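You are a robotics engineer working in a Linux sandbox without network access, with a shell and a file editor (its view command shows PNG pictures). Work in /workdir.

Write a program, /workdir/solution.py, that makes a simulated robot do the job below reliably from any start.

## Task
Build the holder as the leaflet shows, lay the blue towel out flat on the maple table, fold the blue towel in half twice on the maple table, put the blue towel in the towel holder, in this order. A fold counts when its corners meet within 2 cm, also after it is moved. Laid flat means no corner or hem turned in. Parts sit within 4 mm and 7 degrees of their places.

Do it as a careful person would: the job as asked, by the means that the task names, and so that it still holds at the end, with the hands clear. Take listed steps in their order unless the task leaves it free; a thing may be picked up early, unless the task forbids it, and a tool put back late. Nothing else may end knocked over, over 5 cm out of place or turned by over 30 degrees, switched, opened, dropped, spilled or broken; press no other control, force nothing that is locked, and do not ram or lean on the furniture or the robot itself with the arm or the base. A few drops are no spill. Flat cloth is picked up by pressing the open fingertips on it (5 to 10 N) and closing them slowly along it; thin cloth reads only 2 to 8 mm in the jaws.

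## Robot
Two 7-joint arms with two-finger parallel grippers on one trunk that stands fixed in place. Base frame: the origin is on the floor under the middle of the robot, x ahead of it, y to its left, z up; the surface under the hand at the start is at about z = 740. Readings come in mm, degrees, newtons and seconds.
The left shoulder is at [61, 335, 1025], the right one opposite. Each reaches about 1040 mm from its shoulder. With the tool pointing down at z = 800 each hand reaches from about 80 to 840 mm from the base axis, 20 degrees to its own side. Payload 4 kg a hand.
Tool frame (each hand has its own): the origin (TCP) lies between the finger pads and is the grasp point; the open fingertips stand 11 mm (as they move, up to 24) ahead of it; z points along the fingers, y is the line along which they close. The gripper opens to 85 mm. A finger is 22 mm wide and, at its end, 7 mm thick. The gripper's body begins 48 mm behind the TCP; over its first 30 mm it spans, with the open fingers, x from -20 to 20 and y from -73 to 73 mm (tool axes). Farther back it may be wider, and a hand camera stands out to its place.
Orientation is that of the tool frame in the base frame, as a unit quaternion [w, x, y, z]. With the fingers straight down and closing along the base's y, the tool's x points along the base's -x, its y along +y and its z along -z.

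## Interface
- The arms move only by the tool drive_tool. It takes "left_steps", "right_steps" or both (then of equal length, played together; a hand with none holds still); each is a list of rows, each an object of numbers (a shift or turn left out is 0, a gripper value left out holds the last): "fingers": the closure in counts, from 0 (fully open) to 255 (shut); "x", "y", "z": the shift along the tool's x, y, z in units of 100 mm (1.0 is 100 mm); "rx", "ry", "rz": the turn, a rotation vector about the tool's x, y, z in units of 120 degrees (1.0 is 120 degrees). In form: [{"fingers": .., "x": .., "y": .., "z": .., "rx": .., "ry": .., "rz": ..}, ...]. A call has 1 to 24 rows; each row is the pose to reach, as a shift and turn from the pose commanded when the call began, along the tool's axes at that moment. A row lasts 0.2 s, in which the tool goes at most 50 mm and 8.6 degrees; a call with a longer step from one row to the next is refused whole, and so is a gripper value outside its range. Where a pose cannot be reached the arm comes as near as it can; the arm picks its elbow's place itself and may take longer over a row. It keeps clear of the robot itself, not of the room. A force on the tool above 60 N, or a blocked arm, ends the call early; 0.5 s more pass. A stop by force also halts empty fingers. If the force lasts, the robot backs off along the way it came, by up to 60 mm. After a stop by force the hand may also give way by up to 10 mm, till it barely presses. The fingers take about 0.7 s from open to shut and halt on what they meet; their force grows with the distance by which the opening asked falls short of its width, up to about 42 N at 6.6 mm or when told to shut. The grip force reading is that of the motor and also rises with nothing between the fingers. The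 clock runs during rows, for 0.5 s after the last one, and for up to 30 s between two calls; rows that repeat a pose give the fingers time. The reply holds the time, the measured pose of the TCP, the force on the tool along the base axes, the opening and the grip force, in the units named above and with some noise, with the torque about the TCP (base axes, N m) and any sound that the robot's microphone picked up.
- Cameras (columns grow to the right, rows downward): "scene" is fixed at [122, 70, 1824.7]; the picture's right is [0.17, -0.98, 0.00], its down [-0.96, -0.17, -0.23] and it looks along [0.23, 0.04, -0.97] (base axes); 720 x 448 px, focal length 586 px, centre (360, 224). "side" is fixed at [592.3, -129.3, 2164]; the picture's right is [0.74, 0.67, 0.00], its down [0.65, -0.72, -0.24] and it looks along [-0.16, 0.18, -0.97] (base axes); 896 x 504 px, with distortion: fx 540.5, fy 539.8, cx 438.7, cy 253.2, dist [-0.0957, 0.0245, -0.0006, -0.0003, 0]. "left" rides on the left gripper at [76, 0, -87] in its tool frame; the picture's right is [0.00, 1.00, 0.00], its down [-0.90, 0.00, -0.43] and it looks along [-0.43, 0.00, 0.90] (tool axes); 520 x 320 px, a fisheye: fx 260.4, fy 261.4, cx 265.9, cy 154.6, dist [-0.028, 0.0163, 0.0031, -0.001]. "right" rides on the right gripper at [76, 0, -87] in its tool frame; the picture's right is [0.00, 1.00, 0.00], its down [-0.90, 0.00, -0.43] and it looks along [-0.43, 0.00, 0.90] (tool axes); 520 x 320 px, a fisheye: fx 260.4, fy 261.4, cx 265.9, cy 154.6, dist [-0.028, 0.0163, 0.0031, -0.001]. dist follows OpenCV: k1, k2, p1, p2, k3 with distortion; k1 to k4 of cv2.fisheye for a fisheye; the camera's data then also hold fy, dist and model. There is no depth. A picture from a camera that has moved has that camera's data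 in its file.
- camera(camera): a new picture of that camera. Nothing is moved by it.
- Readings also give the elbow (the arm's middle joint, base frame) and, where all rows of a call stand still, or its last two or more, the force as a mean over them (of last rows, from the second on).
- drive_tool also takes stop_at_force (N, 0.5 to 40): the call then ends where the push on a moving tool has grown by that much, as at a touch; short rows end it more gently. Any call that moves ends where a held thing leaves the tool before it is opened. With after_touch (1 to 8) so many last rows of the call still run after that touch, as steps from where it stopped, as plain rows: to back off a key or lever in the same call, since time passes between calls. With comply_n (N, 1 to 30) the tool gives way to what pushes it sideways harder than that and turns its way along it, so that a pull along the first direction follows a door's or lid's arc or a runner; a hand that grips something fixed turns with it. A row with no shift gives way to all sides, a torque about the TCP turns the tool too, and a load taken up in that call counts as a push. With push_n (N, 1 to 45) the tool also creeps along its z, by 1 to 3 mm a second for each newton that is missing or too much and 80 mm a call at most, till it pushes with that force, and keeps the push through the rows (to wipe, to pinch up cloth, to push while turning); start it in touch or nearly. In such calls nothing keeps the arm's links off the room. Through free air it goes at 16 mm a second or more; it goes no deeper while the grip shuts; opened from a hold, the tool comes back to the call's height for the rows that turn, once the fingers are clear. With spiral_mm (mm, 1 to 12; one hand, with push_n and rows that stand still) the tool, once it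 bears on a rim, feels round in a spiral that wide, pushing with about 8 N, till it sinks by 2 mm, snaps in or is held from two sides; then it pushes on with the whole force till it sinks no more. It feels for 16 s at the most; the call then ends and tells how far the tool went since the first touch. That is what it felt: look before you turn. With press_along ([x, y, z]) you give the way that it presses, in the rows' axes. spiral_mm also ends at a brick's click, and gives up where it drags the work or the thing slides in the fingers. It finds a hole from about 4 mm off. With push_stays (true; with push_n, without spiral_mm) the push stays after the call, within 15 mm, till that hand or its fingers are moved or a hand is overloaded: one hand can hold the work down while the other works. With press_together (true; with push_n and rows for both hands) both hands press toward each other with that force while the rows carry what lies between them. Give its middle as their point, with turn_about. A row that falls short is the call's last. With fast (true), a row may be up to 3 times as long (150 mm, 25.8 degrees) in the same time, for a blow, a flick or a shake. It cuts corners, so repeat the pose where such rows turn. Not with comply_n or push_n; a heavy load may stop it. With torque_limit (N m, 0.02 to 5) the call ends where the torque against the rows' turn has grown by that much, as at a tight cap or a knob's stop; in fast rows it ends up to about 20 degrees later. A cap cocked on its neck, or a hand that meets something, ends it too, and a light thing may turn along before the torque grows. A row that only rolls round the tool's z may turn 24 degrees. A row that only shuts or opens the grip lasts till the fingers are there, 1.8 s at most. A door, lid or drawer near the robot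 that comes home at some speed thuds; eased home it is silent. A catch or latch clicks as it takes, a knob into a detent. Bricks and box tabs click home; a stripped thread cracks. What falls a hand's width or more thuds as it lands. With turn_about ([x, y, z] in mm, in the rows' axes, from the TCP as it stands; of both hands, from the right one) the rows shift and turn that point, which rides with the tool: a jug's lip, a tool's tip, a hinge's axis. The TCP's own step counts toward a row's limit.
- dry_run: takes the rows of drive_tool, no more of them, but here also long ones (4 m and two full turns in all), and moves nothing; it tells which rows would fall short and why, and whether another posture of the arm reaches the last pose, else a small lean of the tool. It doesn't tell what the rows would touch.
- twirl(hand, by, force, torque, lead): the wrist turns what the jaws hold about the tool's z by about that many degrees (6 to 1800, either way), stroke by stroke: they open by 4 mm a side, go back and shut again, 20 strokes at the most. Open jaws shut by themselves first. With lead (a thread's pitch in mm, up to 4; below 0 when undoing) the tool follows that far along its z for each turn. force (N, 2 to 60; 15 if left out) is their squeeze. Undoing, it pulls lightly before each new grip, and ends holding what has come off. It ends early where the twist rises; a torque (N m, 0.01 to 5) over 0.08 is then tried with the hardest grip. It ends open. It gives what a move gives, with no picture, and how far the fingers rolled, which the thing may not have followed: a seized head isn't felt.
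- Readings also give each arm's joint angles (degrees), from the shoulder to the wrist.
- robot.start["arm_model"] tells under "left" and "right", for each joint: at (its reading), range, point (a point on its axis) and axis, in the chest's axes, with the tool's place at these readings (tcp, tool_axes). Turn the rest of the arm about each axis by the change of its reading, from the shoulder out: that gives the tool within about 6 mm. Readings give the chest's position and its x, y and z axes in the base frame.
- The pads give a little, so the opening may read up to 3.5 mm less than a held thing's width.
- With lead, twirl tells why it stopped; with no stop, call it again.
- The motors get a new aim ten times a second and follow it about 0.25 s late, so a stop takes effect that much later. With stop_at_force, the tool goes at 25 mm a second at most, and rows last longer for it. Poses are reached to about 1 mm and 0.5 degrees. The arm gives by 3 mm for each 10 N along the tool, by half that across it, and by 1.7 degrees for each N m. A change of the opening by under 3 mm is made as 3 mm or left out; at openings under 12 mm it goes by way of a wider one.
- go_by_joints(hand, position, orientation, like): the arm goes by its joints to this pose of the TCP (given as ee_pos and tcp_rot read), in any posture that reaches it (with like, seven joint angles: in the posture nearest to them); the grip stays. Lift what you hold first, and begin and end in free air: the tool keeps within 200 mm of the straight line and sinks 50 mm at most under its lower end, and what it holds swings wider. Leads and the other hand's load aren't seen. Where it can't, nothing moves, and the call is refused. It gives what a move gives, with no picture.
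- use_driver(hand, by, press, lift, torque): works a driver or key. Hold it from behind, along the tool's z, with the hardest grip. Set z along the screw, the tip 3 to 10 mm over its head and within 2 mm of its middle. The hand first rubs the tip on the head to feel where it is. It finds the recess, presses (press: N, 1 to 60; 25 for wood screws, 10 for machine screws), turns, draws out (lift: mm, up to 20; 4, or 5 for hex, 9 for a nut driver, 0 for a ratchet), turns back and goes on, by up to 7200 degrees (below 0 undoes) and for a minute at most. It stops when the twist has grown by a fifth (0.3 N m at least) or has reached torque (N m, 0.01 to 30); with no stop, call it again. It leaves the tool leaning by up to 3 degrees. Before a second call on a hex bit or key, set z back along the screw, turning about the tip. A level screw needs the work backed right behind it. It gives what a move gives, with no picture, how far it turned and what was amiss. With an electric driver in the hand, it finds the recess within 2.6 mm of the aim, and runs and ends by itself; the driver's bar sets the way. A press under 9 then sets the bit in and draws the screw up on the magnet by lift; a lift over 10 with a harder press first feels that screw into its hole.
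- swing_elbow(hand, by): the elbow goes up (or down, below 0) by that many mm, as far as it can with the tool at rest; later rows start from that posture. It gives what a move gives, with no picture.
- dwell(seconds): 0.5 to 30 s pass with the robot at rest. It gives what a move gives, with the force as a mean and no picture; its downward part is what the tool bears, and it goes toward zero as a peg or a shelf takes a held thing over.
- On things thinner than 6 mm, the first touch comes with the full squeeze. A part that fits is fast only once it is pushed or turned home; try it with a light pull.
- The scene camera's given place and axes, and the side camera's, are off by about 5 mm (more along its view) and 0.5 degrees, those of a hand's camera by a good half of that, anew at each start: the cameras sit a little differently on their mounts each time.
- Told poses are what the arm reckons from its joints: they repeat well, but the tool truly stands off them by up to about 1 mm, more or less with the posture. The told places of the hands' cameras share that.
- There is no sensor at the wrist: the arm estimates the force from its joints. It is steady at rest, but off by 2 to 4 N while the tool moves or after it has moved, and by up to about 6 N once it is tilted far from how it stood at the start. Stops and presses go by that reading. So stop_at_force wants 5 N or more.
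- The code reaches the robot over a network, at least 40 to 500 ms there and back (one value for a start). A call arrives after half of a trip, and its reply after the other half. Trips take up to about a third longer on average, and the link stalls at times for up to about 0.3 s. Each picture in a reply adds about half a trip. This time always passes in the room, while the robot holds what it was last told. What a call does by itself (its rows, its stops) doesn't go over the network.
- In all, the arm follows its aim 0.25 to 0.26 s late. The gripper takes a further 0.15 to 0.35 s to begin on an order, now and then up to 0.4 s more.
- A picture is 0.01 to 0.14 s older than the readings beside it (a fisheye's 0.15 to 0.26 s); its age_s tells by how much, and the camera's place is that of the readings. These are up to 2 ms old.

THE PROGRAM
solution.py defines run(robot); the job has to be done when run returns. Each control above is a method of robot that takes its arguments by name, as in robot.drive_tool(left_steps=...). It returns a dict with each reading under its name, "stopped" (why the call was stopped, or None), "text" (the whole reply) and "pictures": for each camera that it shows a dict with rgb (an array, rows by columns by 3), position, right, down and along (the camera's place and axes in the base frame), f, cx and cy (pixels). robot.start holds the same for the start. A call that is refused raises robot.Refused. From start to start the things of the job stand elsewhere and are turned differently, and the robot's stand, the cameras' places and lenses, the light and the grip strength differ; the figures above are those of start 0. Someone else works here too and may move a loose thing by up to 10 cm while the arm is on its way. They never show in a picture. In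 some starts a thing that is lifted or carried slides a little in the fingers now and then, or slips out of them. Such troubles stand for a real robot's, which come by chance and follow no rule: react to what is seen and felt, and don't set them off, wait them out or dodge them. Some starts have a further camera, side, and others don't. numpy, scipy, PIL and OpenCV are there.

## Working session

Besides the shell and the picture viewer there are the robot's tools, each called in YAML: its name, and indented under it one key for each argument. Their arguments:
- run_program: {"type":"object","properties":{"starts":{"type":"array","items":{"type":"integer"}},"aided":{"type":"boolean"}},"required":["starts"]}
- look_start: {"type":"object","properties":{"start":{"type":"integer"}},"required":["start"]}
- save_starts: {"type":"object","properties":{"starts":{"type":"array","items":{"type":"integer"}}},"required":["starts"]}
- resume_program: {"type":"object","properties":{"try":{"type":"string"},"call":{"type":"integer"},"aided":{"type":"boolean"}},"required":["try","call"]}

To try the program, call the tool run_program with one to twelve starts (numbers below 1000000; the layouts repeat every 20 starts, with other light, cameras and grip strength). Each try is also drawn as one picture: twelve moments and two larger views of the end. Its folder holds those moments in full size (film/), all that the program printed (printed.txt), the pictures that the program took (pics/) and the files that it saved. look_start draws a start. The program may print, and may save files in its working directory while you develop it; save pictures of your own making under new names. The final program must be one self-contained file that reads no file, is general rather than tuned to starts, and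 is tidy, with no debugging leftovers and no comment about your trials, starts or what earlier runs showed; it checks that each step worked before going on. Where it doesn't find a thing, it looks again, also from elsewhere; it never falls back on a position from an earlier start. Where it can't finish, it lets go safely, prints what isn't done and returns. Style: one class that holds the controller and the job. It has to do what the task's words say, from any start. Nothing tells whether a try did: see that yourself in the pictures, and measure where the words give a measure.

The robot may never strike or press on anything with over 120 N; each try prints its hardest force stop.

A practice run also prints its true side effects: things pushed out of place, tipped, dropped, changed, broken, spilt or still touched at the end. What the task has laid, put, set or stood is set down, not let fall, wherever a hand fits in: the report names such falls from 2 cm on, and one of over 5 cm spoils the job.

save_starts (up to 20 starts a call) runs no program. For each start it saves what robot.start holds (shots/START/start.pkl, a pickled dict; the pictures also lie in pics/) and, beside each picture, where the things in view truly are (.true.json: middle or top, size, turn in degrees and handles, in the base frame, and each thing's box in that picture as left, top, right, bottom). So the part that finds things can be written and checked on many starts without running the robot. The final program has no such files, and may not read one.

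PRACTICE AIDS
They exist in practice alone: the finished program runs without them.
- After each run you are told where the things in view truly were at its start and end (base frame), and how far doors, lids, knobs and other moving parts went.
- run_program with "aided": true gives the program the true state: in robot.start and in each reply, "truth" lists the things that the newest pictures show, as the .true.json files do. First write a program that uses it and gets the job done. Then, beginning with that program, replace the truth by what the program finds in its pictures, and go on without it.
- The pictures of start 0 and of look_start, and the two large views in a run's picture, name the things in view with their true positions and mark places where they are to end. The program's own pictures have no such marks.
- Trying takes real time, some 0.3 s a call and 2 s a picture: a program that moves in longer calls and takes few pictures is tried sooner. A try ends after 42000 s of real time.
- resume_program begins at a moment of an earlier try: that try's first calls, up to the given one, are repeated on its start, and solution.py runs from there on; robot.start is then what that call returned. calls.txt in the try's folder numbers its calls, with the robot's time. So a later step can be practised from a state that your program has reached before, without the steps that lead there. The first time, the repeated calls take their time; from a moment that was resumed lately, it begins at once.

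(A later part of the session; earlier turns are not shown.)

```bash
cd /workdir; ls; wc -l src/*.py; cat mk2.sh; cat src/a_head.py
```

```text
base.py
c1.py
cloth0.py
cloth1.py
e1.py
e10.py
e11.py
e12.py
e13.py
e14.py
e15.py
e16.py
e17.py
e18.py
e19.py
e2.py
e20.py
e21.py
e22.py
e23.py
e24.py
e25.py
e26.py
e27.py
e28.py
e29.py
e3.py
e30.py
e31.py
e32.py
e33.py
e34.py
e35.py
e36.py
e37.py
e38.py
e39.py
e4.py
e40.py
e41.py
e42.py
e43.py
e44.py
e45.py
e46.py
e47.py
e48.py
e49.py
e5.py
e50.py
e51.py
e52.py
e53.py
e54.py
e55.py
e56.py
e57.py
e58.py
e59.py
e6.py
e60.py
e61.py
e7.py
e8.py
e9.py
f2.py
jl.py
l2.py
lab.py
lab2.py
lg.py
lib0.py
m1.py
m2.py
mk.sh
mk2.sh
mkl.sh
mock.py
mont.py
motion.py
nb.py
nc.py
nd.py
off.py
old
pics
runs
shots
sim
solution.py
src
st.py
start0
sv.sh
t1.py
t10.py
t11.py
t12.py
t13.py
t14.py
t15.py
t16.py
t17.py
t18.py
t19.py
t2.py
t20.py
t21.py
t22.py
t23.py
t24.py
t25.py
t26.py
t27.py
t28.py
t29.py
t3.py
t4.py
t5.py
t6.py
t7.py
t8.py
t9.py
tc.py
tk.py
ts.sh
tv.py
tw.py
tz.py
v
vt.py
  349 src/a_head.py
  220 src/b_move.py
  146 src/c_see.py
  300 src/d_build.py
  294 src/e_towel.py
   56 src/y_dev.py
 1365 total
#!/bin/bash
cd /workdir; cat src/[a-x]_*.py src/y_dev.py lab2.py $1 > solution.py; python -c "import solution"
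"""Build the towel holder, lay the towel flat, fold it twice and put it in the holder.

Lengths are in mm, angles in degrees and forces in N, in the robot's base frame. A hand's pose is
(x, y, z, yaw, pitch, roll), where x, y, z is the place of its shut fingertips. Everything is found
with the two hand cameras, which are first calibrated on the holder's base.
"""
from contextlib import suppress
from itertools import chain, combinations, permutations, product
from types import SimpleNamespace

import cv2
import numpy as np
from scipy.optimize import differential_evolution
from scipy.spatial.transform import Rotation

HANDS = {'left': 1, 'right': -1}                 # each with the sign of y on its side
TABLE = 740.0                   # height of the table top
EDGE = 195.0                    # x of its near edge
TIP = 24.0                      # shut fingertips ahead of the TCP
WRIST = 309.0                   # wrist behind the TCP
UPPER_ARM, FOREARM = 421.0, 314.0
REACH = (268.0, 705.0)          # wrist distances from the shoulder that the arms manage
OPEN = 85.0                     # the jaws' widest opening
CLEAR = 900.0                   # fingertip height for going from place to place
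CARRY = 843.0                   # height of a carried slat's lower edge

BASE = (284.0, 224.0, 19.0)     # parts as length, width, height
SIDE = (260.0, 10.0, 60.0)
CROSS = (236.0, 10.0, 68.0)
GROOVE = (261.8, 11.8, 12.0)
GROOVE_OFFSET = 98.0            # grooves from the base's middle line
NOTCH_OFFSET = 110.0            # a side slat's notch from its middle
BITE = 36.0                     # how far the fingertips reach down a slat
SEARCH = (0, 1.3, -1.3, 2.6, -2.6, 3.9, -3.9, 5.2, -5.2)    # offsets at which a seat is felt for

TOWEL = (390.0, 270.0)
STRIPES = 38.6                  # the pitch of its white stripes, which run lengthwise
MARGINS = (23.5, 13.5)          # the first stripe's middle from either long hem
FLAT, HALF, PACKET = (272.0, 390.0), (276.0, 195.0), (138.0, 197.0)     # in x and y as it lies between folds
PINCH = 48.0                    # the opening from which a ridge of cloth is pinched up
INSET = 12.0                    # how far inside a hem the middle of a fingertip goes

CELL = 2.0                      # the top view's grid covers the table within reach
GRID = np.stack(np.meshgrid(np.arange(150, 720, CELL), np.arange(-560, 800, CELL), indexing='ij'), -1)


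def unit(v):
    return np.asarray(v, float) / (np.linalg.norm(v, axis=-1, keepdims=True) + 1e-12)


def heading(angle):
    return np.array([np.cos(np.radians(angle)), np.sin(np.radians(angle))])


def bearing(v):
    return float(np.degrees(np.arctan2(v[1], v[0])))


def wrap(angle, about=0.0, period=360.0):
    return about + (angle - about + period / 2) % period - period / 2


def angle_between(axes, others):
    return np.degrees(Rotation.from_matrix(axes.T @ others).magnitude())


def pose(place, yaw, pitch=0.0, roll=0.0):
    return np.array([*place, yaw, pitch, roll], float)


def frame(yaw, pitch=0.0, roll=0.0):
    """Tool axes: pitch leans the fingers about their closing line, roll leans them along it."""
    return Rotation.from_euler('ZXY', [yaw, roll, 180 - pitch], degrees=True).as_matrix()


def one_row(origin, start, place, axes):
    """The place and axes, or as much of the way to them as one row may go."""
    shift, turn = place - origin, Rotation.from_matrix(start.T @ axes).as_rotvec(degrees=True)
    share = 1 / max(1, np.linalg.norm(shift) / 49.5, np.linalg.norm(turn) / 8.5)
    return origin + share * shift, start @ Rotation.from_rotvec(share * turn, degrees=True).as_matrix()


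def drawn_back(width):
    """How far the fingertips stand behind their shut place at this opening."""
    return 57 * (np.cos(np.radians(6)) - np.sqrt(1 - (width / 114 - 0.1045) ** 2))


def part(size, middle, axes):
    """A box whose axes run along its length, width and height."""
    return SimpleNamespace(size=size, middle=np.array(middle, float), axes=axes, yaw=bearing(axes[:, 0]))


def standing(size, xy, bottom, yaw, tilt=0.0, lean=0.0):
    """A part with its lowest corner at the height bottom; tilt dips its front end, lean turns it about its length."""
    axes = Rotation.from_euler('ZYX', [yaw, tilt, lean], degrees=True).as_matrix()
    return part(size, [*xy, bottom + abs(axes[2]) @ size / 2], axes)


def foot(thing):
    return thing.middle[2] - abs(thing.axes[2]) @ thing.size / 2


def local(thing, along, across=0.0):
    """The xy of a point given in a part's own axes."""
    return thing.middle[:2] + along * heading(thing.yaw) + across * heading(thing.yaw + 90)


def sample(view, image, points):
    """The image's values where these points show in the view; 0 outside the picture."""
    x, y, z = np.moveaxis((points - view.place) @ view.axes, -1, 0)
    radius = np.hypot(x, y) + 1e-9
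    angle = np.arctan2(radius, z)
    scale = angle * np.polyval([*view.dist[::-1], 1], np.minimum(angle, 1.4) ** 2) / radius
    column, row = x * scale * view.focal[0] + view.centre[0], y * scale * view.focal[1] + view.centre[1]
    return cv2.remap(image, np.atleast_2d(column).astype(np.float32), np.atleast_2d(row).astype(np.float32),
                     cv2.INTER_LINEAR).reshape(x.shape + image.shape[2:])


def overhead(view, image, z):
    """The image as a top view of the plane at height z."""
    return sample(view, image, np.dstack([GRID, np.full(GRID.shape[:2], z)]))


def hits(thing, eye, points):
    """Which sight lines from the eye through the points meet the part."""
    axes, half = thing.axes, np.array(thing.size) / 2
    origin, rays = (eye - thing.middle) @ axes, (points - eye) @ axes + 1e-9
    a, b = (-half - origin) / rays, (half - origin) / rays
    return np.minimum(a, b).max(-1) < np.maximum(a, b).min(-1)


def outline(thing, eye):
    """Points on the part's outline as seen from the eye, and unit normals toward the brighter side."""
    axes, half = thing.axes, np.array(thing.size) / 2
    near = (eye - thing.middle) @ axes
    edges = []
    for (i, j), a, b in product(combinations(range(3), 2), (-1, 1), (-1, 1)):
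        if (a * near[i] > half[i]) != (b * near[j] > half[j]):
            out = a * np.eye(3)[i] + b * np.eye(3)[j]
            edges.append((out * half, 3 - i - j, half[3 - i - j], np.zeros(3)))
    if thing.size == BASE:
        for side, (i, j), a in product((-1, 1), ((0, 1), (1, 0)), (-1, 1)):
            middle = np.array([0, side * GROOVE_OFFSET, half[2]])
            edges.append((middle + a * GROOVE[i] / 2 * np.eye(3)[i], j, GROOVE[j] / 2, middle))
    points, normals = [], []
    for middle, k, length, inside in edges:
        steps = np.linspace(3 - length, length - 3, max(2, int(length / 3)))
        normal = unit(np.cross(middle - near, np.eye(3)[k]))
        points.append(middle + steps[:, None] * np.eye(3)[k])
        normals.append(np.tile(normal * np.sign(normal @ (middle - inside)), (len(steps), 1)))
    return np.vstack(points) @ axes.T + thing.middle, np.vstack(normals) @ axes.T


def inside(thing, xy, margin=0.0):
    """Which of the points lie within the part's footprint, grown by the margin."""
    offset = xy - thing.middle[:2]
    return ((abs(offset @ heading(thing.yaw)) < thing.size[0] / 2 + margin)
            & (abs(offset @ heading(thing.yaw + 90)) < thing.size[1] / 2 + margin))


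def oblongs(evidence, size, rim, least, step=3):
    """The xy and yaw of oblongs, best first, in a top view that is 1 on them and -1 around them."""
    reach = int((np.hypot(*size[:2]) / 2 + rim) / CELL) + 1
    offsets = np.moveaxis(np.mgrid[-reach:reach + 1, -reach:reach + 1], 0, -1) * CELL
    yaws, scores = np.arange(-90, 90, step), []
    for yaw in yaws:
        shape = standing(size, (0, 0), 0, yaw)
        inner = inside(shape, offsets)
        outer = inside(shape, offsets, rim) & ~inner
        kernel = (inner / inner.sum() - outer / outer.sum()).astype(np.float32) / 2
        scores.append(cv2.filter2D(evidence, -1, kernel, borderType=cv2.BORDER_CONSTANT))
    score, yaw = np.max(scores, 0), yaws[np.argmax(scores, 0)]
    while score.max() > least:
        at = np.unravel_index(score.argmax(), score.shape)
        yield GRID[at], float(yaw[at])
        score[inside(standing(size, GRID[at], 0, yaw[at]), GRID, rim)] = 0


def likeness(states, size, views):
    """How well slats match the unexplained walnut and edges in the views; a state holds standing's numbers."""
    half, unit_axes = np.array(size) / 2, np.eye(3)
    edges = [(a * unit_axes[i], b * unit_axes[j], step * unit_axes[3 - i - j], weight)
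             for (i, j), steps, weight in (((1, 2), np.linspace(-0.75, 0.75, 8), 1), ((0, 2), [0], 3),
                                           ((0, 1), [-0.35, 0.35], 2))
             for a, b, step in product((-1, 1), (-1, 1), steps)]
    first, second, steps, weights = map(np.array, zip(*edges))
    rim, out = (first + second + steps) * half, 2.5 * (first + second)
    rounded = (second[:, 2] > 0) & ((first[:, 0] < 0) | (first[:, 0] > 0) & (size == CROSS))
    rim[rounded] -= 1.1 * out[rounded]
    core = np.array(list(product(np.linspace(-0.9, 0.9, 6), [0], (-0.7, 0, 0.7)))) * half
    axes = Rotation.from_euler('ZYX', states[:, 3:], degrees=True).as_matrix()
    middles = states[:, :3] + np.outer(abs(axes[:, 2]) @ half, [0, 0, 1])
    points = middles[:, None] + np.vstack([rim, rim - out, rim + out, core]) @ axes.transpose(0, 2, 1)
    score = 0
    for view in views:
        eye = np.einsum('nij,ni->nj', axes, view.place - middles)
        a, b = (eye @ normals.T > abs(normals) @ half for normals in (first, second))
        on, within, beyond, body = np.split(sample(view, view.unexplained, points), len(rim) * np.arange(1, 4), 1)
        score += (np.average(on[..., 1], 1, (a | b) * weights) + 0.4 * body[..., 0].mean(1)
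                  + 0.3 * np.average((within - beyond)[..., 0], 1, (a ^ b) * weights))
    return score / len(views)


def evolve(seeds, size, views):
    """The score and the slat that evolve from these states."""
    seeds = seeds + np.random.default_rng(0).normal(0, 1.2, (50, 6))
    low, high = seeds.min(0) - [25, 25, 25, 10, 15, 25], seeds.max(0) + [25, 25, 25, 10, 15, 25]
    low[2] = TABLE
    result = differential_evolution(
        lambda states: -likeness(states.T, size, views), list(zip(low, high)), strategy='randtobest1bin', maxiter=200,
        tol=0.002, init=seeds, mutation=(0.4, 0.9), recombination=0.9, polish=False, vectorized=True,
        updating='deferred', seed=0)
    return -result.fun, standing(size, result.x[:2], *result.x[2:])


def best_slat(sizes, views):
    """The score and the slat that match the views best."""
    rng, count, found = np.random.default_rng(0), 4000, []
    walnut = np.mean([overhead(view, view.unexplained[..., 0], TABLE + 35) for view in views], 0)
    cells = GRID[(walnut > 0.25) & (GRID[..., 0] > 220) & (GRID[..., 0] < 560)]
    if len(cells) < 50:
        return 0.0, None
    for leans in (np.zeros(count), np.where(rng.random(count) < 0.5, 90, rng.uniform(20, 160, count))):
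        yaws = np.where(rng.random(count) < 0.5, rng.normal(0, 12, count), rng.uniform(-90, 90, count))
        seeds = np.column_stack([rng.choice(cells, count), TABLE + rng.choice([0, 12, 19, 28, 67], count),
                                 yaws, np.zeros(count), leans])
        seeds = seeds[np.argsort(-likeness(seeds, sizes[0], views))[:50]]
        found += [evolve(seeds, size, views) for size in set(sizes)]
    slat = notched(max(found, key=lambda pair: pair[0])[1], views)
    angles = Rotation.from_matrix(slat.axes).as_euler('ZYX', degrees=True)
    return evolve(np.array([*slat.middle[:2], foot(slat), *angles]), slat.size, views)


def notched(slat, views):
    """The slat with its axes turned so that its notches are where the views show them."""
    places, edge = ([NOTCH_OFFSET], 1) if slat.size == SIDE else ([-GROOVE_OFFSET, GROOVE_OFFSET], -1)
    spots = [((0, 0, edge), (0, 0, edge * slat.size[2] / 2))]
    spots += [((0, side, 0), (0, 5 * side, edge * (slat.size[2] / 2 - depth))) for side in (-1, 1) for depth in (6, 16)]
    scores = {}
    for flip in ((1, 1, 1), (-1, -1, 1), (1, -1, -1), (-1, 1, -1)):
        axes, scores[flip] = slat.axes * flip, 0.0
        for view, along, (normal, spot) in product(views, places, spots):
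            lines = np.add.outer([along, 0.7 * along], np.arange(-8, 9, 1.0))[..., None] * [1, 0, 0] + spot
            points = slat.middle + lines @ axes.T
            notch, plain = sample(view, view.ridge, points).mean(1)
            facing = unit(view.place - points[0, 8]) @ axes @ normal
            scores[flip] += max(facing, 0) ** 2 * (notch - plain - 0.06) * sample(view, view.free, points).min()
    return part(slat.size, slat.middle, slat.axes * max(scores, key=scores.get))


def disc(cells):
    return cv2.getStructuringElement(cv2.MORPH_ELLIPSE, (cells, cells))


def read(image, xy):
    """A top view's values at these places."""
    cells = np.clip(np.rint((xy - GRID[0, 0]) / CELL).astype(int), 0, np.array(image.shape) - 1)
    return image[cells[..., 0], cells[..., 1]]


def own_corners(towel):
    """The places on the towel's outline that look most like its own corners, with the ways of the long and short hem."""
    patch = np.array(list(product((5, 13, 21, 29), np.arange(3, 40, 3.0))))
    rim = np.array([(-6, b) for b in range(-6, 37, 6)] + [(a, -6) for a in range(0, 25, 6)], float)
    found = []
    for yaw, turn in product(range(0, 360, 6), (90, -90)):
        ways = np.array([heading(yaw), heading(yaw + turn)])
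        places = towel.outline[:, None] + patch @ ways
        blue, white = read(towel.blue, places), read(towel.white, places)
        bare = 1 - read(towel.cloth, towel.outline[:, None] + rim @ ways).mean(1)
        for margin in MARGINS:
            off = abs(wrap(patch[:, 1] - margin, 0, STRIPES))
            scores = blue[:, (off > 10) & (patch[:, 1] > 4)].mean(1) * white[:, off < 5].mean(1) * bare ** 2
            found += [(scores[i], i, ways) for i in np.argsort(-scores)[:40]]
    corners = []
    for score, i, ways in sorted(found, key=lambda entry: -entry[0]):
        if len(corners) < 6 and all(np.linalg.norm(towel.outline[i] - corner.xy) > 30 for corner in corners):
            corners.append(SimpleNamespace(xy=towel.outline[i], hems=ways, score=score))
    return corners


def hems(towel):
    """For each hem that starts at a likely corner: its length, how far it shows, and its two ends.

    An end has its xy, its score, and the ways along the hem and into the cloth.
    """
    corners = own_corners(towel)
    for length, order in zip(TOWEL, (1, -1)):
        ends = [SimpleNamespace(xy=corner.xy, score=corner.score, along=corner.hems[::order][0], into=corner.hems[::order][1])
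                for corner in corners]
        for end in ends:
            runs = (towel.outline - end.xy) @ end.along - 0.6 * abs((towel.outline - end.xy) @ end.into)
            xy = towel.outline[runs.argmax()]
            back = unit(end.xy - xy)
            tip = SimpleNamespace(xy=xy, score=0.4, along=back, into=heading(wrap(bearing(back) + 90, bearing(end.into), 180)))
            yield length, runs.max(), end, next(
                (other for other in ends if other.score > 0.6 and np.linalg.norm(other.xy - xy) < 25
                 and other.along @ tip.along > 0.8 and other.into @ tip.into > 0.7), tip)


def four_sides(points):
    """The corners of four straight sides along an outline, anticlockwise from near right, and how far it strays."""
    corners = cv2.boxPoints(cv2.minAreaRect(points.astype(np.float32))).astype(float)
    for _ in range(2):
        lines = []
        for a, b in zip(corners, np.roll(corners, -1, 0)):
            across = unit([a[1] - b[1], b[0] - a[0]])
            along, off = (points - a) @ (b - a) / np.sum((b - a) ** 2), (points - a) @ across
            side = (abs(along - 0.5) < 0.44) & (abs(off) < 25)
            slope, start = np.polyfit(along[side], off[side], 1) if side.sum() > 10 else (0, 0)
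            lines.append(np.cross([*(a + start * across), 1], [*(b + (start + slope) * across), 1]))
        meetings = np.cross(np.roll(lines, 1, 0), lines)
        corners = meetings[:, :2] / meetings[:, 2:]
    strays = [abs(cv2.pointPolygonTest(shape.astype(np.float32), tuple(map(float, point)), True))
              for shape, others in ((corners, points), (points, corners)) for point in others]
    return np.array(sorted(corners, key=lambda corner: bearing(corner - corners.mean(0)))), max(strays)


def measures(towel, size, stray):
    """Whether the towel lies as an oblong of this size, from which its outline strays by no more than this."""
    return towel.stray < stray and np.all(abs(towel.sides - [*size, *size]) < stray + 3)


def striped_middle(towel, xy, across):
    """The point near xy that the top layer's stripes show to be midway between its long hems."""
    offsets = (GRID - xy) @ across
    near = (towel.cloth > 0) & (abs((GRID - xy) @ [-across[1], across[0]]) < 55) & (abs(offsets) < 2.5 * STRIPES)
    wave = (towel.white[near] - towel.white[near].mean()) @ np.exp(2j * np.pi * offsets[near] / STRIPES)
    stripe = np.angle(wave) * STRIPES / (2 * np.pi) + 1.4
    return xy + across * (stripe - np.sign(stripe - 2) * (MARGINS[0] - MARGINS[1]) / 2)


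def crease_grips(towel, right, left, insets, yaws, splay):
    """The hands' poses at both ends of a line across the towel, in that line's own axes; its middle and its bearing."""
    middle, turn = (right + left) / 2, bearing(left - right)
    along, across = ((towel.outline - middle) @ heading(turn + angle) for angle in (0, 90))
    z = TABLE + 11 * np.sin(np.radians(splay))
    return {hand: pose([along[(abs(across) < 18) & (side * along > 0)].mean() - side * inset, 0, z], yaw, -side * splay)
            for (hand, side), inset, yaw in zip(HANDS.items(), insets, yaws)}, middle, turn


def placed(grips, xy, turn, up=0.0, roll=0.0):
    """The grips' poses for a crease through xy at this bearing, the wrists leaning to its left by roll."""
    return {hand: pose([*(xy + grip[0] * heading(turn)), grip[2] + up], turn + grip[3], grip[4], -roll * heading(grip[3])[0])
            for hand, grip in grips.items()}


class TowelJob:
    """The controller and the job."""
```

```bash
cd /workdir; cat src/b_move.py
```

```text
    def __init__(self, robot):
        self.robot, self.reading = robot, robot.start
        self.shoulder = {hand: np.array(robot.start['chest position']) + [61, side * 335, 0] for hand, side in HANDS.items()}
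        self.mount = {hand: np.zeros(6) for hand in HANDS}      # each camera's error in shift and turn
        self.calibrated = set()
        self.tint = dict.fromkeys(HANDS, (0, 0.16, -0.35))      # the most table each camera has seen, and its colour
        self.at, self.sent = {}, {}                             # last aim as a pose, and as TCP place and axes
        self.held = {}                                          # the opening under which a hand has lost its load
        self.base = None
        self.seated = []                                        # the places that hold their slat
        self.lane = None                                        # the free table's range in y, beside the holder
        self.dragged = False                                    # whether the last move dragged the towel
        for hand in HANDS:
            self.sync(hand)

    # ------------------------------------------------------------------ moving

    def axes(self, hand):
        return Rotation.from_quat(np.roll(self.reading[hand + '_tcp_rot'], -1)).as_matrix()

    def tip(self, hand):
        return self.reading[hand + '_ee_pos'] + TIP * self.axes(hand)[:, 2]

    def width(self, hand):
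        return self.reading[hand + '_grip_width']

    def sync(self, hand):
        """Take the measured pose as the aim. The wrist's joint tells which full turn the yaw is in."""
        axes, tip = self.axes(hand), self.tip(hand)
        yaw, roll, pitch = Rotation.from_matrix(axes * [-1, 1, -1]).as_euler('ZXY', degrees=True)
        forearm = tip - (TIP + WRIST) * axes[:, 2] - self.reading[hand + '_elbow']
        twist = self.reading[hand + '_joint angles'][6] * HANDS[hand]
        self.at[hand] = pose(tip, wrap(yaw, bearing(forearm) - 180 - twist), -pitch, roll)
        self.sent[hand] = tip - TIP * axes[:, 2], axes

    def easy_yaw(self, hand, xy):
        """The yaw at which the wrist is in the middle of its range."""
        return bearing(xy[:2] - self.shoulder[hand][:2]) - 180

    def posture(self, hand, aim):
        """The wrist's bearing and distance from the shoulder, and the lean of an upright arm's upper part."""
        wrist = aim[:3] - (TIP + WRIST) * frame(*aim[3:])[:, 2] - self.shoulder[hand]
        far = np.linalg.norm(wrist)
        lift = np.arccos(np.clip((UPPER_ARM ** 2 + far ** 2 - FOREARM ** 2) / (2 * UPPER_ARM * far), -1, 1))
        return bearing(wrist), far, np.degrees(np.arccos(wrist[2] / far) - lift)

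    def reaches(self, hand, aim, margin=3.0):
        """Whether the arm takes this pose with its elbow ahead of the shoulder and the wrist within its turn."""
        toward, far, lean = self.posture(hand, aim)
        return REACH[0] + margin < far < REACH[1] - margin and lean > 9 and 8 < toward - aim[3] < 352

    def vantage(self, hand, xy, height, yaw=None, slant=0.0, above=0.0):
        """A pose in which the camera, at this height, sees the place this far above the picture's middle."""
        yaw, target = self.easy_yaw(hand, xy) if yaw is None else yaw, np.array([*xy, TABLE + 30])
        for pitch in sorted(range(-55, 16, 4), key=lambda pitch: abs(pitch + 25 - above - slant)):
            sight = frame(yaw, pitch + 25 - above)[:, 2]
            camera = target + sight * (height - target[2]) / sight[2]
            aim = pose(camera - frame(yaw, pitch) @ [76, 0, -87 - TIP], yaw, pitch)
            if self.reaches(hand, aim):
                break
        return aim

    def holding(self, hand, thing, grip):
        """The pose of a hand whose pose in the part's own axes is grip."""
        turned = thing.axes @ frame(*grip[3:]) * [-1, 1, -1]
        yaw, roll, pitch = Rotation.from_matrix(turned).as_euler('ZXY', degrees=True)
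        aim = pose(thing.middle + thing.axes @ grip[:3], yaw, -pitch, roll)
        aim[3] = wrap(yaw, self.posture(hand, aim)[0] - 180)
        return aim

    def tool(self, hand, aim):
        """The TCP's place and axes for a pose, leaning as far as the arm's reach demands."""
        axes, arm = frame(*aim[3:]), aim[:3] - self.shoulder[hand]
        far, long = np.linalg.norm(arm), TIP + WRIST
        least, most = np.arccos(np.clip((far ** 2 + long ** 2 - np.square(REACH)) / (2 * long * far), -1, 1))
        angle = np.arccos(np.clip(axes[:, 2] @ arm / far, -1, 1))
        lean = unit(np.cross(arm, axes[:, 2])) * (np.clip(angle, least, most) - angle)
        axes = Rotation.from_rotvec(lean).as_matrix() @ axes
        return aim[:3] - TIP * axes[:, 2], axes

    def play(self, paths, widths=None, **options):
        """Drive the hands through their poses, one to a row. True if they arrived.

        A load that leaves its hand raises InterruptedError with the place where that happened.
        """
        count = len(next(iter(paths.values())))
        for first in range(0, count, 24):
            span = range(first, min(count, first + 24))
            rows = {hand + '_steps': [] for hand in paths}
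            last = dict(self.sent)
            for hand, i in product(paths, span):
                origin, start = self.sent[hand]
                place, axes = last[hand] = one_row(*last[hand], *self.tool(hand, paths[hand][i]))
                turn = Rotation.from_matrix(start.T @ axes).as_rotvec(degrees=True)
                values = np.concatenate([(place - origin) @ start / 100, turn / 120]).tolist()
                row = dict(zip(('x', 'y', 'z', 'rx', 'ry', 'rz'), values))
                if widths and hand in widths:
                    row['fingers'] = float(np.clip(255 * (1 - np.broadcast_to(widths[hand], count)[i] / OPEN), 0, 255))
                rows[hand + '_steps'].append(row)
            self.reading = self.robot.drive_tool(**rows, **options)
            arrived = [self.arrived(hand, paths[hand][span[-1]], options.get('push_n')) for hand in paths]
            for hand, least in self.held.items():
                if self.width(hand) < least:
                    del self.held[hand]
                    raise InterruptedError(self.tip(hand)[:2])
            if not all(arrived):
                return False
        return True

    def arrived(self, hand, aim, push):
        """Note where a call has left the hand's aim, and tell whether it is the one asked for."""
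        place, axes = self.tool(hand, aim)
        measured = np.array(self.reading[hand + '_ee_pos'])
        off, askew = np.linalg.norm(measured - place), angle_between(axes, self.axes(hand))
        if push and askew < 3:
            measured += 0.3 * push * axes[:, 2]         # the arm gives by this much
            self.at[hand], self.sent[hand] = pose(measured + TIP * axes[:, 2], *aim[3:]), (measured, axes)
        elif self.reading['stopped'] or off > 8 or askew > 3:
            self.sync(hand)
            return False
        else:
            self.at[hand] = aim.copy()
            self.sent[hand] = place if off < 1.5 else measured, axes if askew < 0.7 else self.axes(hand)
        return not self.reading['stopped']

    def trace(self, curve, step=45.0, turn=8.0, hold=0, ease=False, widths=None, **options):
        """Follow a curve, which gives the hands' poses from 0 to 1, in rows of this step and turn."""
        knots = np.linspace(0, 1, 41)
        cost = np.full(40, 1e-6)
        for hand in curve(0):
            tools = [self.tool(hand, curve(u)[hand]) for u in knots]
            cost = np.maximum(cost, [max(np.linalg.norm(b[0] - a[0]) / step, angle_between(a[1], b[1]) / turn)
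                                     for a, b in zip(tools, tools[1:])])
        total = np.concatenate([[0], np.cumsum(cost)])
        gains = np.ones(int(np.ceil(total[-1])) + 2 * ease)
        if ease and len(gains) > 4:
            gains[[0, 1, -2, -1]] = 1 / 3, 2 / 3, 2 / 3, 1 / 3
        rows = [curve(u) for u in np.interp(np.cumsum(gains) / gains.sum() * total[-1], total, knots)]
        rows += rows[-1:] * hold
        return self.play({hand: [row[hand] for row in rows] for hand in rows[0]}, widths, **options)

    def go(self, aims, **options):
        start = {hand: self.at[hand].copy() for hand in aims}
        return self.trace(lambda u: {hand: start[hand] + u * (aims[hand] - start[hand]) for hand in aims}, **options)

    def carry(self, aims, **options):
        """Take both hands to their poses, turning the line between them rather than shortening it on the way."""
        start = {hand: self.at[hand].copy() for hand in HANDS}
        first, last = ((poses['left'] - poses['right'])[:2] for poses in (start, aims))

        def curve(u):
            gap = (1 - u) * np.linalg.norm(first) + u * np.linalg.norm(last)
            bulge = gap * heading(bearing(first) + u * wrap(bearing(last) - bearing(first))) - (1 - u) * first - u * last
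            return {hand: (1 - u) * start[hand] + u * aims[hand] + pose([*(side * bulge / 2), 0], 0)
                    for hand, side in HANDS.items()}
        return self.trace(curve, **options)

    def shift(self, hands, by, **options):
        return self.go({hand: self.at[hand] + pose(by, 0) for hand in hands}, **options)

    def press(self, hands, force, rows=3, **options):
        """Press along the fingers from where the hands are."""
        return self.play({hand: [self.at[hand]] * rows for hand in hands}, push_n=force, **options)

    def grip(self, hands, width):
        self.held = {hand: least for hand, least in self.held.items() if hand not in hands}
        self.play({hand: [self.at[hand]] * 3 for hand in hands}, {hand: width for hand in hands})

    def untangle(self, hand):
        """Bring an arm whose elbow has gone round the shoulder, or whose wrist has flipped, back to an upright posture."""
        joints = self.reading[hand + '_joint angles']
        if joints[1] > 0 and abs(joints[2]) < 120 and joints[5] > 0:
            return
        aim = pose([430, np.clip(self.at[hand][1], *self.shoulder[hand][1] + [-150, 150]), 980], self.at[hand][3])
        toward, _, lean = self.posture(hand, aim)
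        twist = np.clip(toward - 180 - aim[3], -150, 150)
        aim[3] = toward - 180 - twist
        place, axes = self.tool(hand, aim)
        side = HANDS[hand]
        with suppress(self.robot.Refused):
            self.reading = self.robot.go_by_joints(
                hand=hand, position=place.tolist(), orientation=np.roll(Rotation.from_matrix(axes).as_quat(), 1).tolist(),
                like=[float(-side * toward), float(lean), 0, 95, 0, 70, float(side * twist)])
            self.sync(hand)

    def travel(self, aims, **options):
        """Go to poses by way of a height that clears everything on the table."""
        def lifted(aim):
            return aim + pose([0, 0, max(0, CLEAR - aim[2])], 0)
        for _ in range(3):
            low = {hand: lifted(self.at[hand]) for hand in aims if self.at[hand][2] < CLEAR - 5}
            if low:
                self.go(low)
            for hand in aims:
                self.untangle(hand)
            down = {hand: aim for hand, aim in aims.items() if aim[2] < CLEAR}
            if self.go({hand: lifted(aim) for hand, aim in aims.items()}, **options) and (not down or self.go(down)):
                return
        if any(np.linalg.norm(self.at[hand][:3] - aim[:3]) > 80 for hand, aim in aims.items()):
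            raise RuntimeError('a hand could not get to its place')

    def use(self, hand):
        """Take the other hand out of this one's way."""
        other, side = ('right', -1) if hand == 'left' else ('left', 1)
        rest = pose([340, side * 560, 960], -180)
        if np.linalg.norm(self.at[other][:3] - rest[:3]) > 10:
            self.travel({other: rest})

    def set_down(self):
        """Lower whatever is still held, over the free table if that is known, and let go."""
        hands, self.held = list(self.held), {}
        if hands:
            xy = np.mean([self.at[hand][:2] for hand in hands], 0)
            if self.lane:
                self.shift(hands, [*(np.clip(xy, (330, self.lane[0] + 60), (520, self.lane[1] - 50)) - xy), 0])
            self.shift(hands, [0, 0, TABLE + 5 - min(self.at[hand][2] for hand in hands)], step=10, stop_at_force=9)
        for hand in HANDS:
            if self.at[hand][2] < CLEAR or hand in hands:
                self.let_go(hand, self.width(hand))
```

```bash
cd /workdir; cat src/e_towel.py
```

```text
    # ------------------------------------------------------------------ handling the towel

    def towel_view(self, hand, y):
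        xy = (470, y + 110) if hand == 'left' else (385, y - 110)
        return self.vantage(hand, xy, 1170, -180, 0, 14)

    def see_towel(self):
        """Look for the towel with both hands, beside the holder first, and note how much table is free for it."""
        holder = max(local(self.base, a * BASE[0] / 2, BASE[1] / 2)[1] for a in (-1, 1))
        apart = max(0, 300 - (self.at['left'] - self.at['right'])[1]) / 2
        for aside in (0, apart) if apart else ():
            self.go({hand: self.at[hand] + pose([0, side * aside, max(0, CLEAR - self.at[hand][2])], 0)
                     for hand, side in HANDS.items()})
        for y in holder + np.array([230, 30, 400]):
            for hand in sorted(HANDS, key=lambda hand: HANDS[hand] * (self.at[hand][1] - y)):
                self.travel({hand: self.towel_view(hand, y)}, widths={hand: OPEN}, hold=1)
            towel = self.towel_in([self.look(hand) for hand in HANDS])
            if towel:
                board = cv2.erode(towel.other.astype(np.uint8), np.ones((5, 5))) > 0
                board &= (abs(GRID[..., 0] - 400) < 160) & (GRID[..., 1] > holder + 300)
                limit = GRID[board][:, 1].min(initial=self.lane[1] if self.lane else holder + 500)
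                self.lane = holder, max(limit, holder + 430)
                return towel
        raise RuntimeError('the towel was not found')

    def footing(self, hand, xy, yaw, splay=0.0, z=TABLE):
        """The pose in which both fingertips touch down here, the wrist leaning to its own side or as its reach demands."""
        splay *= -HANDS[hand] * np.sin(np.radians(yaw))
        aims = [pose([*xy, z + 11 * abs(np.sin(np.radians(pitch)))], yaw, pitch)
                for pitch in sorted(range(-40, 41, 2), key=lambda pitch: abs(pitch - splay))]
        return next((aim for aim in aims if REACH[0] + 3 < self.posture(hand, aim)[1] < REACH[1] - 3), aims[0])

    def stroke(self, outward, start, end, push):
        """Shut or open the fingers along the cloth while they press on it; only the outward one moves, if there is one."""
        self.press(outward, push)
        rows = int(abs(end - start) / 4)
        widths = np.interp(np.arange(1, rows + 4), [0, rows], [start, end])
        paths = {hand: [self.at[hand] + pose((drawn_back(width) - drawn_back(start)) * self.axes(hand)[:, 2]
                                             + np.append(way, 0) * (width - start) / 2, 0)
                        for width in widths] for hand, way in outward.items()}
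        if not self.play(paths, dict.fromkeys(outward, widths), push_n=push):
            self.grip(outward, end)

    def touch(self, aims, width):
        """Set the fingertips down at this opening."""
        self.travel({hand: aim + pose([0, 0, 45], 0) for hand, aim in aims.items()}, widths=dict.fromkeys(aims, width))
        self.go({hand: aim + pose(drawn_back(width) * frame(*aim[3:])[:, 2], 0) for hand, aim in aims.items()},
                step=8, stop_at_force=9)

    def pinch(self, aims, outward=None, width=PINCH, bulk=(1, 20), pause=0):
        """Pinch up a ridge of cloth with each hand; if one does not read as thick as bulk, all are smoothed out again.

        With pause, the fingers stop at that opening and ease off the table, so that an inner layer keeps up.
        """
        outward = {hand: outward[hand] if outward else (0, 0) for hand in aims}
        self.touch(aims, width)
        self.cn('touch')
        self.stroke(outward, width, pause, 7)
        low = {hand: self.at[hand] + pose([0, 0, 2], 0) for hand in aims}
        if pause:
            self.cn('tent')
            self.shift(aims, [0, 0, 7])
            self.play({hand: [self.at[hand]] * 7 for hand in aims}, dict.fromkeys(aims, np.linspace(pause, -20, 8)[1:]))
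        self.shift(aims, [0, 0, 4], hold=2)
        self.cn('closed')
        if not all(bulk[0] < self.width(hand) < bulk[1] for hand in aims):
            self.go(low)
            self.stroke(outward, 0, width, 5)
            raise InterruptedError(self.tip(next(iter(aims)))[:2])
        self.held.update(dict.fromkeys(aims, 1.0))
        self.shift(aims, [0, 0, 36], step=10)

    def lay(self, ends, toward, drop, brush, start=1.0, low=22, taut=False):
        """Bring the hanging towel down along a curve on which its lower hem trails over the table."""
        def curve(u, above=0):
            high = start * (1 - u)
            back = drop * high + brush * (0.2 * high + 0.8 * high ** 3) if taut else (drop + brush) * high ** 1.6
            return {hand: end + pose([*(-back * toward), drop * high + low * u + above], 0)
                    for hand, end in ends.items()}
        if start == 1:
            self.carry(curve(0, 25), step=22, ease=True, hold=3)
        self.go(curve(0), step=16)
        self.trace(curve, step=20, ease=True)

    def wipe(self, ends):
        """Let the hanging towel down in front of the table and draw it over the edge, which opens its lower hem."""
        for x, z, pitch in ((-10, 260, 28), (-20, 120, 30), (55, 120, 20), (135, 120, 0)):
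            self.go({hand: pose([EDGE + x, end[1], TABLE + z], end[3], pitch) for hand, end in ends.items()},
                    step=20 if x < 0 else 14, ease=x < 0)

    def unpinch(self, ends, outward, width):
        """Set the pinched ridge down inward, so that the flap beyond it lies outward, and smooth it out."""
        self.held = {}
        self.go({hand: end + pose([*(-15 * outward[hand]), 3], 0) for hand, end in ends.items()}, step=6)
        self.stroke({hand: 1.5 * way for hand, way in outward.items()}, 0, width, 4)
        self.shift(ends, [0, 0, 70], step=20)

    def corner_grip(self, hand, end, line, place):
        """The pose for pinching a hem's end, and the yaw that turns the hem onto the line at its new place."""
        xy = end.xy + INSET * end.into + (PINCH / 2 + 9 if end.score > 0.6 else 15) * end.along
        turn = wrap(bearing(-HANDS[hand] * line) - bearing(end.along))
        easy = (self.easy_yaw(hand, place) + self.easy_yaw(hand, xy) + turn) / 2
        yaw = wrap(bearing(line) + 90, easy, 180)
        return self.footing(hand, xy, yaw - turn), yaw

    def clearest_hem(self, towel, rng):
        """The length of the hem to lift the towel by, its end for each hand, and whether it is a far hem with open corners."""
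        choices = []
        for length, shown, *pair in hems(towel):
            ends = dict(zip(HANDS, sorted(pair, key=lambda end: end.xy @ [0.7, -1])))
            scores = [end.score for end in pair]
            far = length == TOWEL[0] and pair[0].into[0] < -0.5
            beyond = 2 * any(np.linalg.norm(end.xy - self.shoulder[hand][:2]) > 860 or end.xy[0] < EDGE + 5
                             for hand, end in ends.items())
            merit = sum(scores) + min(shown / length, 1) + 0.4 * (far and scores[1] > 0.6) - beyond + rng.normal(0, 0.03)
            choices.append((merit, length, ends, far and min(scores) > 0.85))
        return max(choices, key=lambda choice: choice[0])[1:]

    def spread(self, length, ends, width):
        """Lift the towel by the ends of a hem, stretch that and lay the towel down."""
        self.say(f'{length} ' + ' '.join(f'{c.xy} {c.score:.2f} a{bearing(c.along):.0f} i{bearing(c.into):.0f}' for c in ends.values()), [])
        line = np.array([0, 1] if length == TOWEL[0] else [-1, 0])
        toward = np.rint(heading(bearing(line) + wrap(bearing(ends['right'].into) - bearing(ends['right'].along)) + 180))
        drop, gap = sum(TOWEL) - length - INSET, length - 92
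        middle = np.array([400, np.mean(self.lane)])
        place = middle + toward * 0.45 * drop
        grips = {hand: self.corner_grip(hand, end, line, place + HANDS[hand] * line * gap / 2) for hand, end in ends.items()}
        outward = {hand: -end.along for hand, end in ends.items()}
        if np.linalg.norm((grips['left'][0] - grips['right'][0])[:2]) < 200:
            first, second = sorted(HANDS, key=lambda hand: -ends[hand].score)
            self.use(first)
            self.pinch({first: grips[first][0]}, None, width)
            outward[second] = 0, 0
        self.pinch({hand: grips[hand][0] for hand in HANDS if hand not in self.held}, outward, width)

        def held(xy, gap, up=0):
            return {hand: self.footing(hand, xy + side * line * gap / 2, grips[hand][1], 16) + pose([0, 0, up], 0)
                    for hand, side in HANDS.items()}
        self.carry(held(middle, min(gap, np.linalg.norm((self.at['left'] - self.at['right'])[:2])), drop + 25), step=25, ease=True)
        if not self.go(held(middle, gap, drop + 25), step=5, stop_at_force=6):
            gap = (self.at['left'] - self.at['right'])[:2] @ line - 4
        self.say(f'gap {gap:.0f}')
        aims = held(place, gap)
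        if toward[0] > 0:
            self.wipe(aims)
        self.lay(aims, toward, drop, 50, 0.47 if toward[0] > 0 else 1)
        self.unpinch(aims, {hand: side * line for hand, side in HANDS.items()}, width + 6)

    def unroll(self, towel):
        """Drag the towel toward the robot under the fingertips, which rolls out what is tucked under its far side."""
        way = min(140, towel.outline[:, 0].min() - EDGE - 10)
        self.touch({hand: self.footing(hand, towel.middle + [-10, side * 115], -180) for hand, side in HANDS.items()}, 0)
        self.press(HANDS, 6)
        self.shift(HANDS, [-way, 0, 0], step=10, push_n=6)
        self.say('dragged')
        self.shift(HANDS, [0, 0, 70], step=20)

    def open_out(self, towel, attempt, width=PINCH):
        """Make one move toward a flat towel."""
        length, ends, ready = self.clearest_hem(towel, np.random.default_rng(attempt))
        roomy = towel.outline[:, 0].min() > EDGE + 70
        self.dragged = not (self.dragged or ready) and roomy and towel.cloth.sum() * CELL ** 2 > 0.62 * np.prod(TOWEL)
        self.unroll(towel) if self.dragged else self.spread(length, ends, width)

    def crease_down(self, ends, toward, drop, brush, sweep=0):
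        """Lay the towel down by its crease, let go, and sweep the crease over or draw the fingers off it."""
        self.lay(ends, toward, drop, brush, low=9, taut=True)
        self.cn('low')
        self.grip(HANDS, 23)
        if sweep:
            self.shift(HANDS, [0, 0, 10], step=10)
            self.shift(HANDS, [*(sweep * toward), 10], step=10)
        self.go({hand: self.at[hand] + pose(-45 * self.axes(hand)[:, 2], 0) for hand in HANDS}, step=12)
        self.go({hand: pose(self.at[hand][:3] + [0, 0, 60], *self.at[hand][3:5]) for hand in HANDS})
        self.cn('free')

    def fold_once(self, towel):
        """Pinch the line across the flat towel's middle at both its ends, lift it and lay the towel down doubled."""
        a, b, c, d = towel.corners
        grips, middle, turn = crease_grips(towel, (a + d) / 2, (b + c) / 2, (13.5, 13.5), (-180, 0), 0)
        # Pinching askew takes out the shear with which the towel lies, so that its halves hang in line.
        askew = np.clip(2 * (np.linalg.norm(b - d) - np.linalg.norm(a - c)), -12, 12)
        self.say(f'askew {askew:.0f}', [])
        self.pinch({hand: aim + pose([0, 0, 0], askew) for hand, aim in placed(grips, middle + [0, 1], turn).items()})
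        drop = (TOWEL[0] - PINCH) / 2
        self.go(placed(grips, middle, turn, drop + 45), step=20)
        self.cn('hung')
        self.crease_down(placed(grips, np.array([410, self.lane[0] + 125]), 0, 0, -30), heading(-90), drop + 15, 55)

    def fold_again(self, towel, width):
        """Fold the doubled towel in the same way, across the first fold."""
        a, b, c, d = towel.corners
        right, left = (striped_middle(towel, (near + far) / 2, unit(far - near)) for near, far in ((a, b), (d, c)))
        self.say(f'centre {right} {left} outline {(a + b) / 2} {(c + d) / 2}', [])
        grips, middle, turn = crease_grips(towel, right, left, (16, 15), (-360, -360), 6)
        self.pinch(placed(grips, middle, turn), None, width, (3.3, 7.5), 14)
        drop = (TOWEL[1] - width) / 2
        self.shift(HANDS, [0, 0, drop], step=20)
        self.cn('hung')
        self.crease_down(placed(grips, np.array([390, middle[1]]), 90, 0, 20), heading(180), drop + 17, 35)

    def lift_packet(self, towel, drop):
        """Pin the packet this far from its open side, push its crease up against that finger and lift it."""
        a, b, c, d = towel.corners
        grips, middle, turn = crease_grips(towel, b + drop * unit(a - b), c + drop * unit(d - c), (20, 18), (-360, -360), 6)
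        outward = heading(turn + 90)
        self.pinch(placed(grips, middle + PINCH / 2 * outward, turn, 0, 2), dict.fromkeys(HANDS, outward), bulk=(3.5, 7.5))
        self.shift(HANDS, [0, 0, drop + 10], step=20)
        self.cn('hung')
        return grips

    def settle(self, towel, drop):
        """Lift the packet by its crease and lay it down again, which evens its layers out."""
        grips = self.lift_packet(towel, drop)
        self.crease_down(placed(grips, np.array([365, towel.middle[1]]), 90), heading(180), drop + 20, 45, 30)

    def stow(self, towel, drop):
        """Lift the packet by its crease and lay it into the holder over the left wall."""
        grips = self.lift_packet(towel, drop)
        self.shift(HANDS, [0, 0, 40])
        self.carry(placed(grips, local(self.base, -18, 140), self.base.yaw + 180, drop + 100), step=22, ease=True, hold=1)
        seen = self.see_base([self.look('right')])
        self.say(f'base again {seen} {self.base.middle} {self.base.yaw:.1f}')
        self.cn('over')
        ends = placed(grips, local(self.base, -18, 74 - drop), self.base.yaw + 180, BASE[2])
        self.crease_down(ends, heading(self.base.yaw - 90), drop + 20, 45, 25)

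    def see_stowed(self):
        """The towel as it shows from above the holder."""
        self.use('right')
        views = []
        for along in (-50, 20):
            self.travel({'right': self.vantage('right', local(self.base, along), 1120, self.base.yaw - 180, 0, 14)},
                        widths={'right': OPEN}, hold=1)
            views.append(self.look('right'))
        return self.towel_in(views, TABLE + BASE[2] + 6)

    def fetch(self, towel):
        """Lift the towel off the holder by one pinch and let it down on the free table."""
        room = cv2.distanceTransform(towel.cloth, cv2.DIST_L2, 3)
        for name in self.seated:
            room[inside(self.slat_place(name), GRID, 35)] = 0
        xy = GRID[np.unravel_index(room.argmax(), room.shape)]
        yaw = wrap(self.base.yaw + 90, self.easy_yaw('right', xy), 180)
        self.use('right')
        self.pinch({'right': self.footing('right', xy, yaw, 0, TABLE + BASE[2] * inside(self.base, xy, 20))})
        self.shift(['right'], [0, 0, 370], step=20)
        self.cn('hung')
        for x, up, step in ((470, 400, 30), (350, 20, 20)):
            self.go({'right': self.footing('right', (x, self.lane[0] + 190), yaw, 0, TABLE + up)}, step=step, ease=True)
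        self.let_go('right', 30)

    def pack_towel(self):
        """Flatten the towel, fold it twice and stow it, going on from how it is seen to lie after each move."""
        stage, misses, slack = 0, 0, 0
        for attempt in range(40):
            if stage == 3:
                self.find_base('right')
            towel = self.see_towel()
            before, stage = stage if misses < 3 else 0, 0
            try:
                if inside(self.base, towel.outline, -15).any():
                    self.begin('F', towel)
                    self.fetch(towel)
                elif measures(towel, FLAT, 11 + slack):
                    self.begin('1', towel)
                    self.fold_once(towel)
                    stage, slack = 1, 0
                elif before == 1 and measures(towel, HALF, 17):
                    self.begin('2', towel)
                    self.fold_again(towel, self.W2[misses])
                    stage = 2
                elif before == 2 and measures(towel, PACKET, 12):
                    self.begin('3', towel)
                    self.settle(towel, self.D3[misses])
                    stage = 3
                elif before == 3 and measures(towel, PACKET, 6):
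                    self.begin('4', towel)
                    self.stow(towel, self.D4[misses])
                    towel = self.see_stowed()
                    self.begin('5', towel)
                    if towel and measures(towel, PACKET[::-1], 9) and inside(self.base, towel.outline, 5).all() and self.accept():
                        return
                else:
                    self.begin('O', towel)
                    slack = min(slack + 3 * measures(towel, FLAT, 20), 6)
                    self.open_out(towel, attempt, self.narrow(towel))
                misses = 0
            except InterruptedError:
                self.say('SLIPPED')
                stage, misses = before, misses % 3 + 1
                self.set_down()
        raise RuntimeError('the towel did not come to lie right')
```

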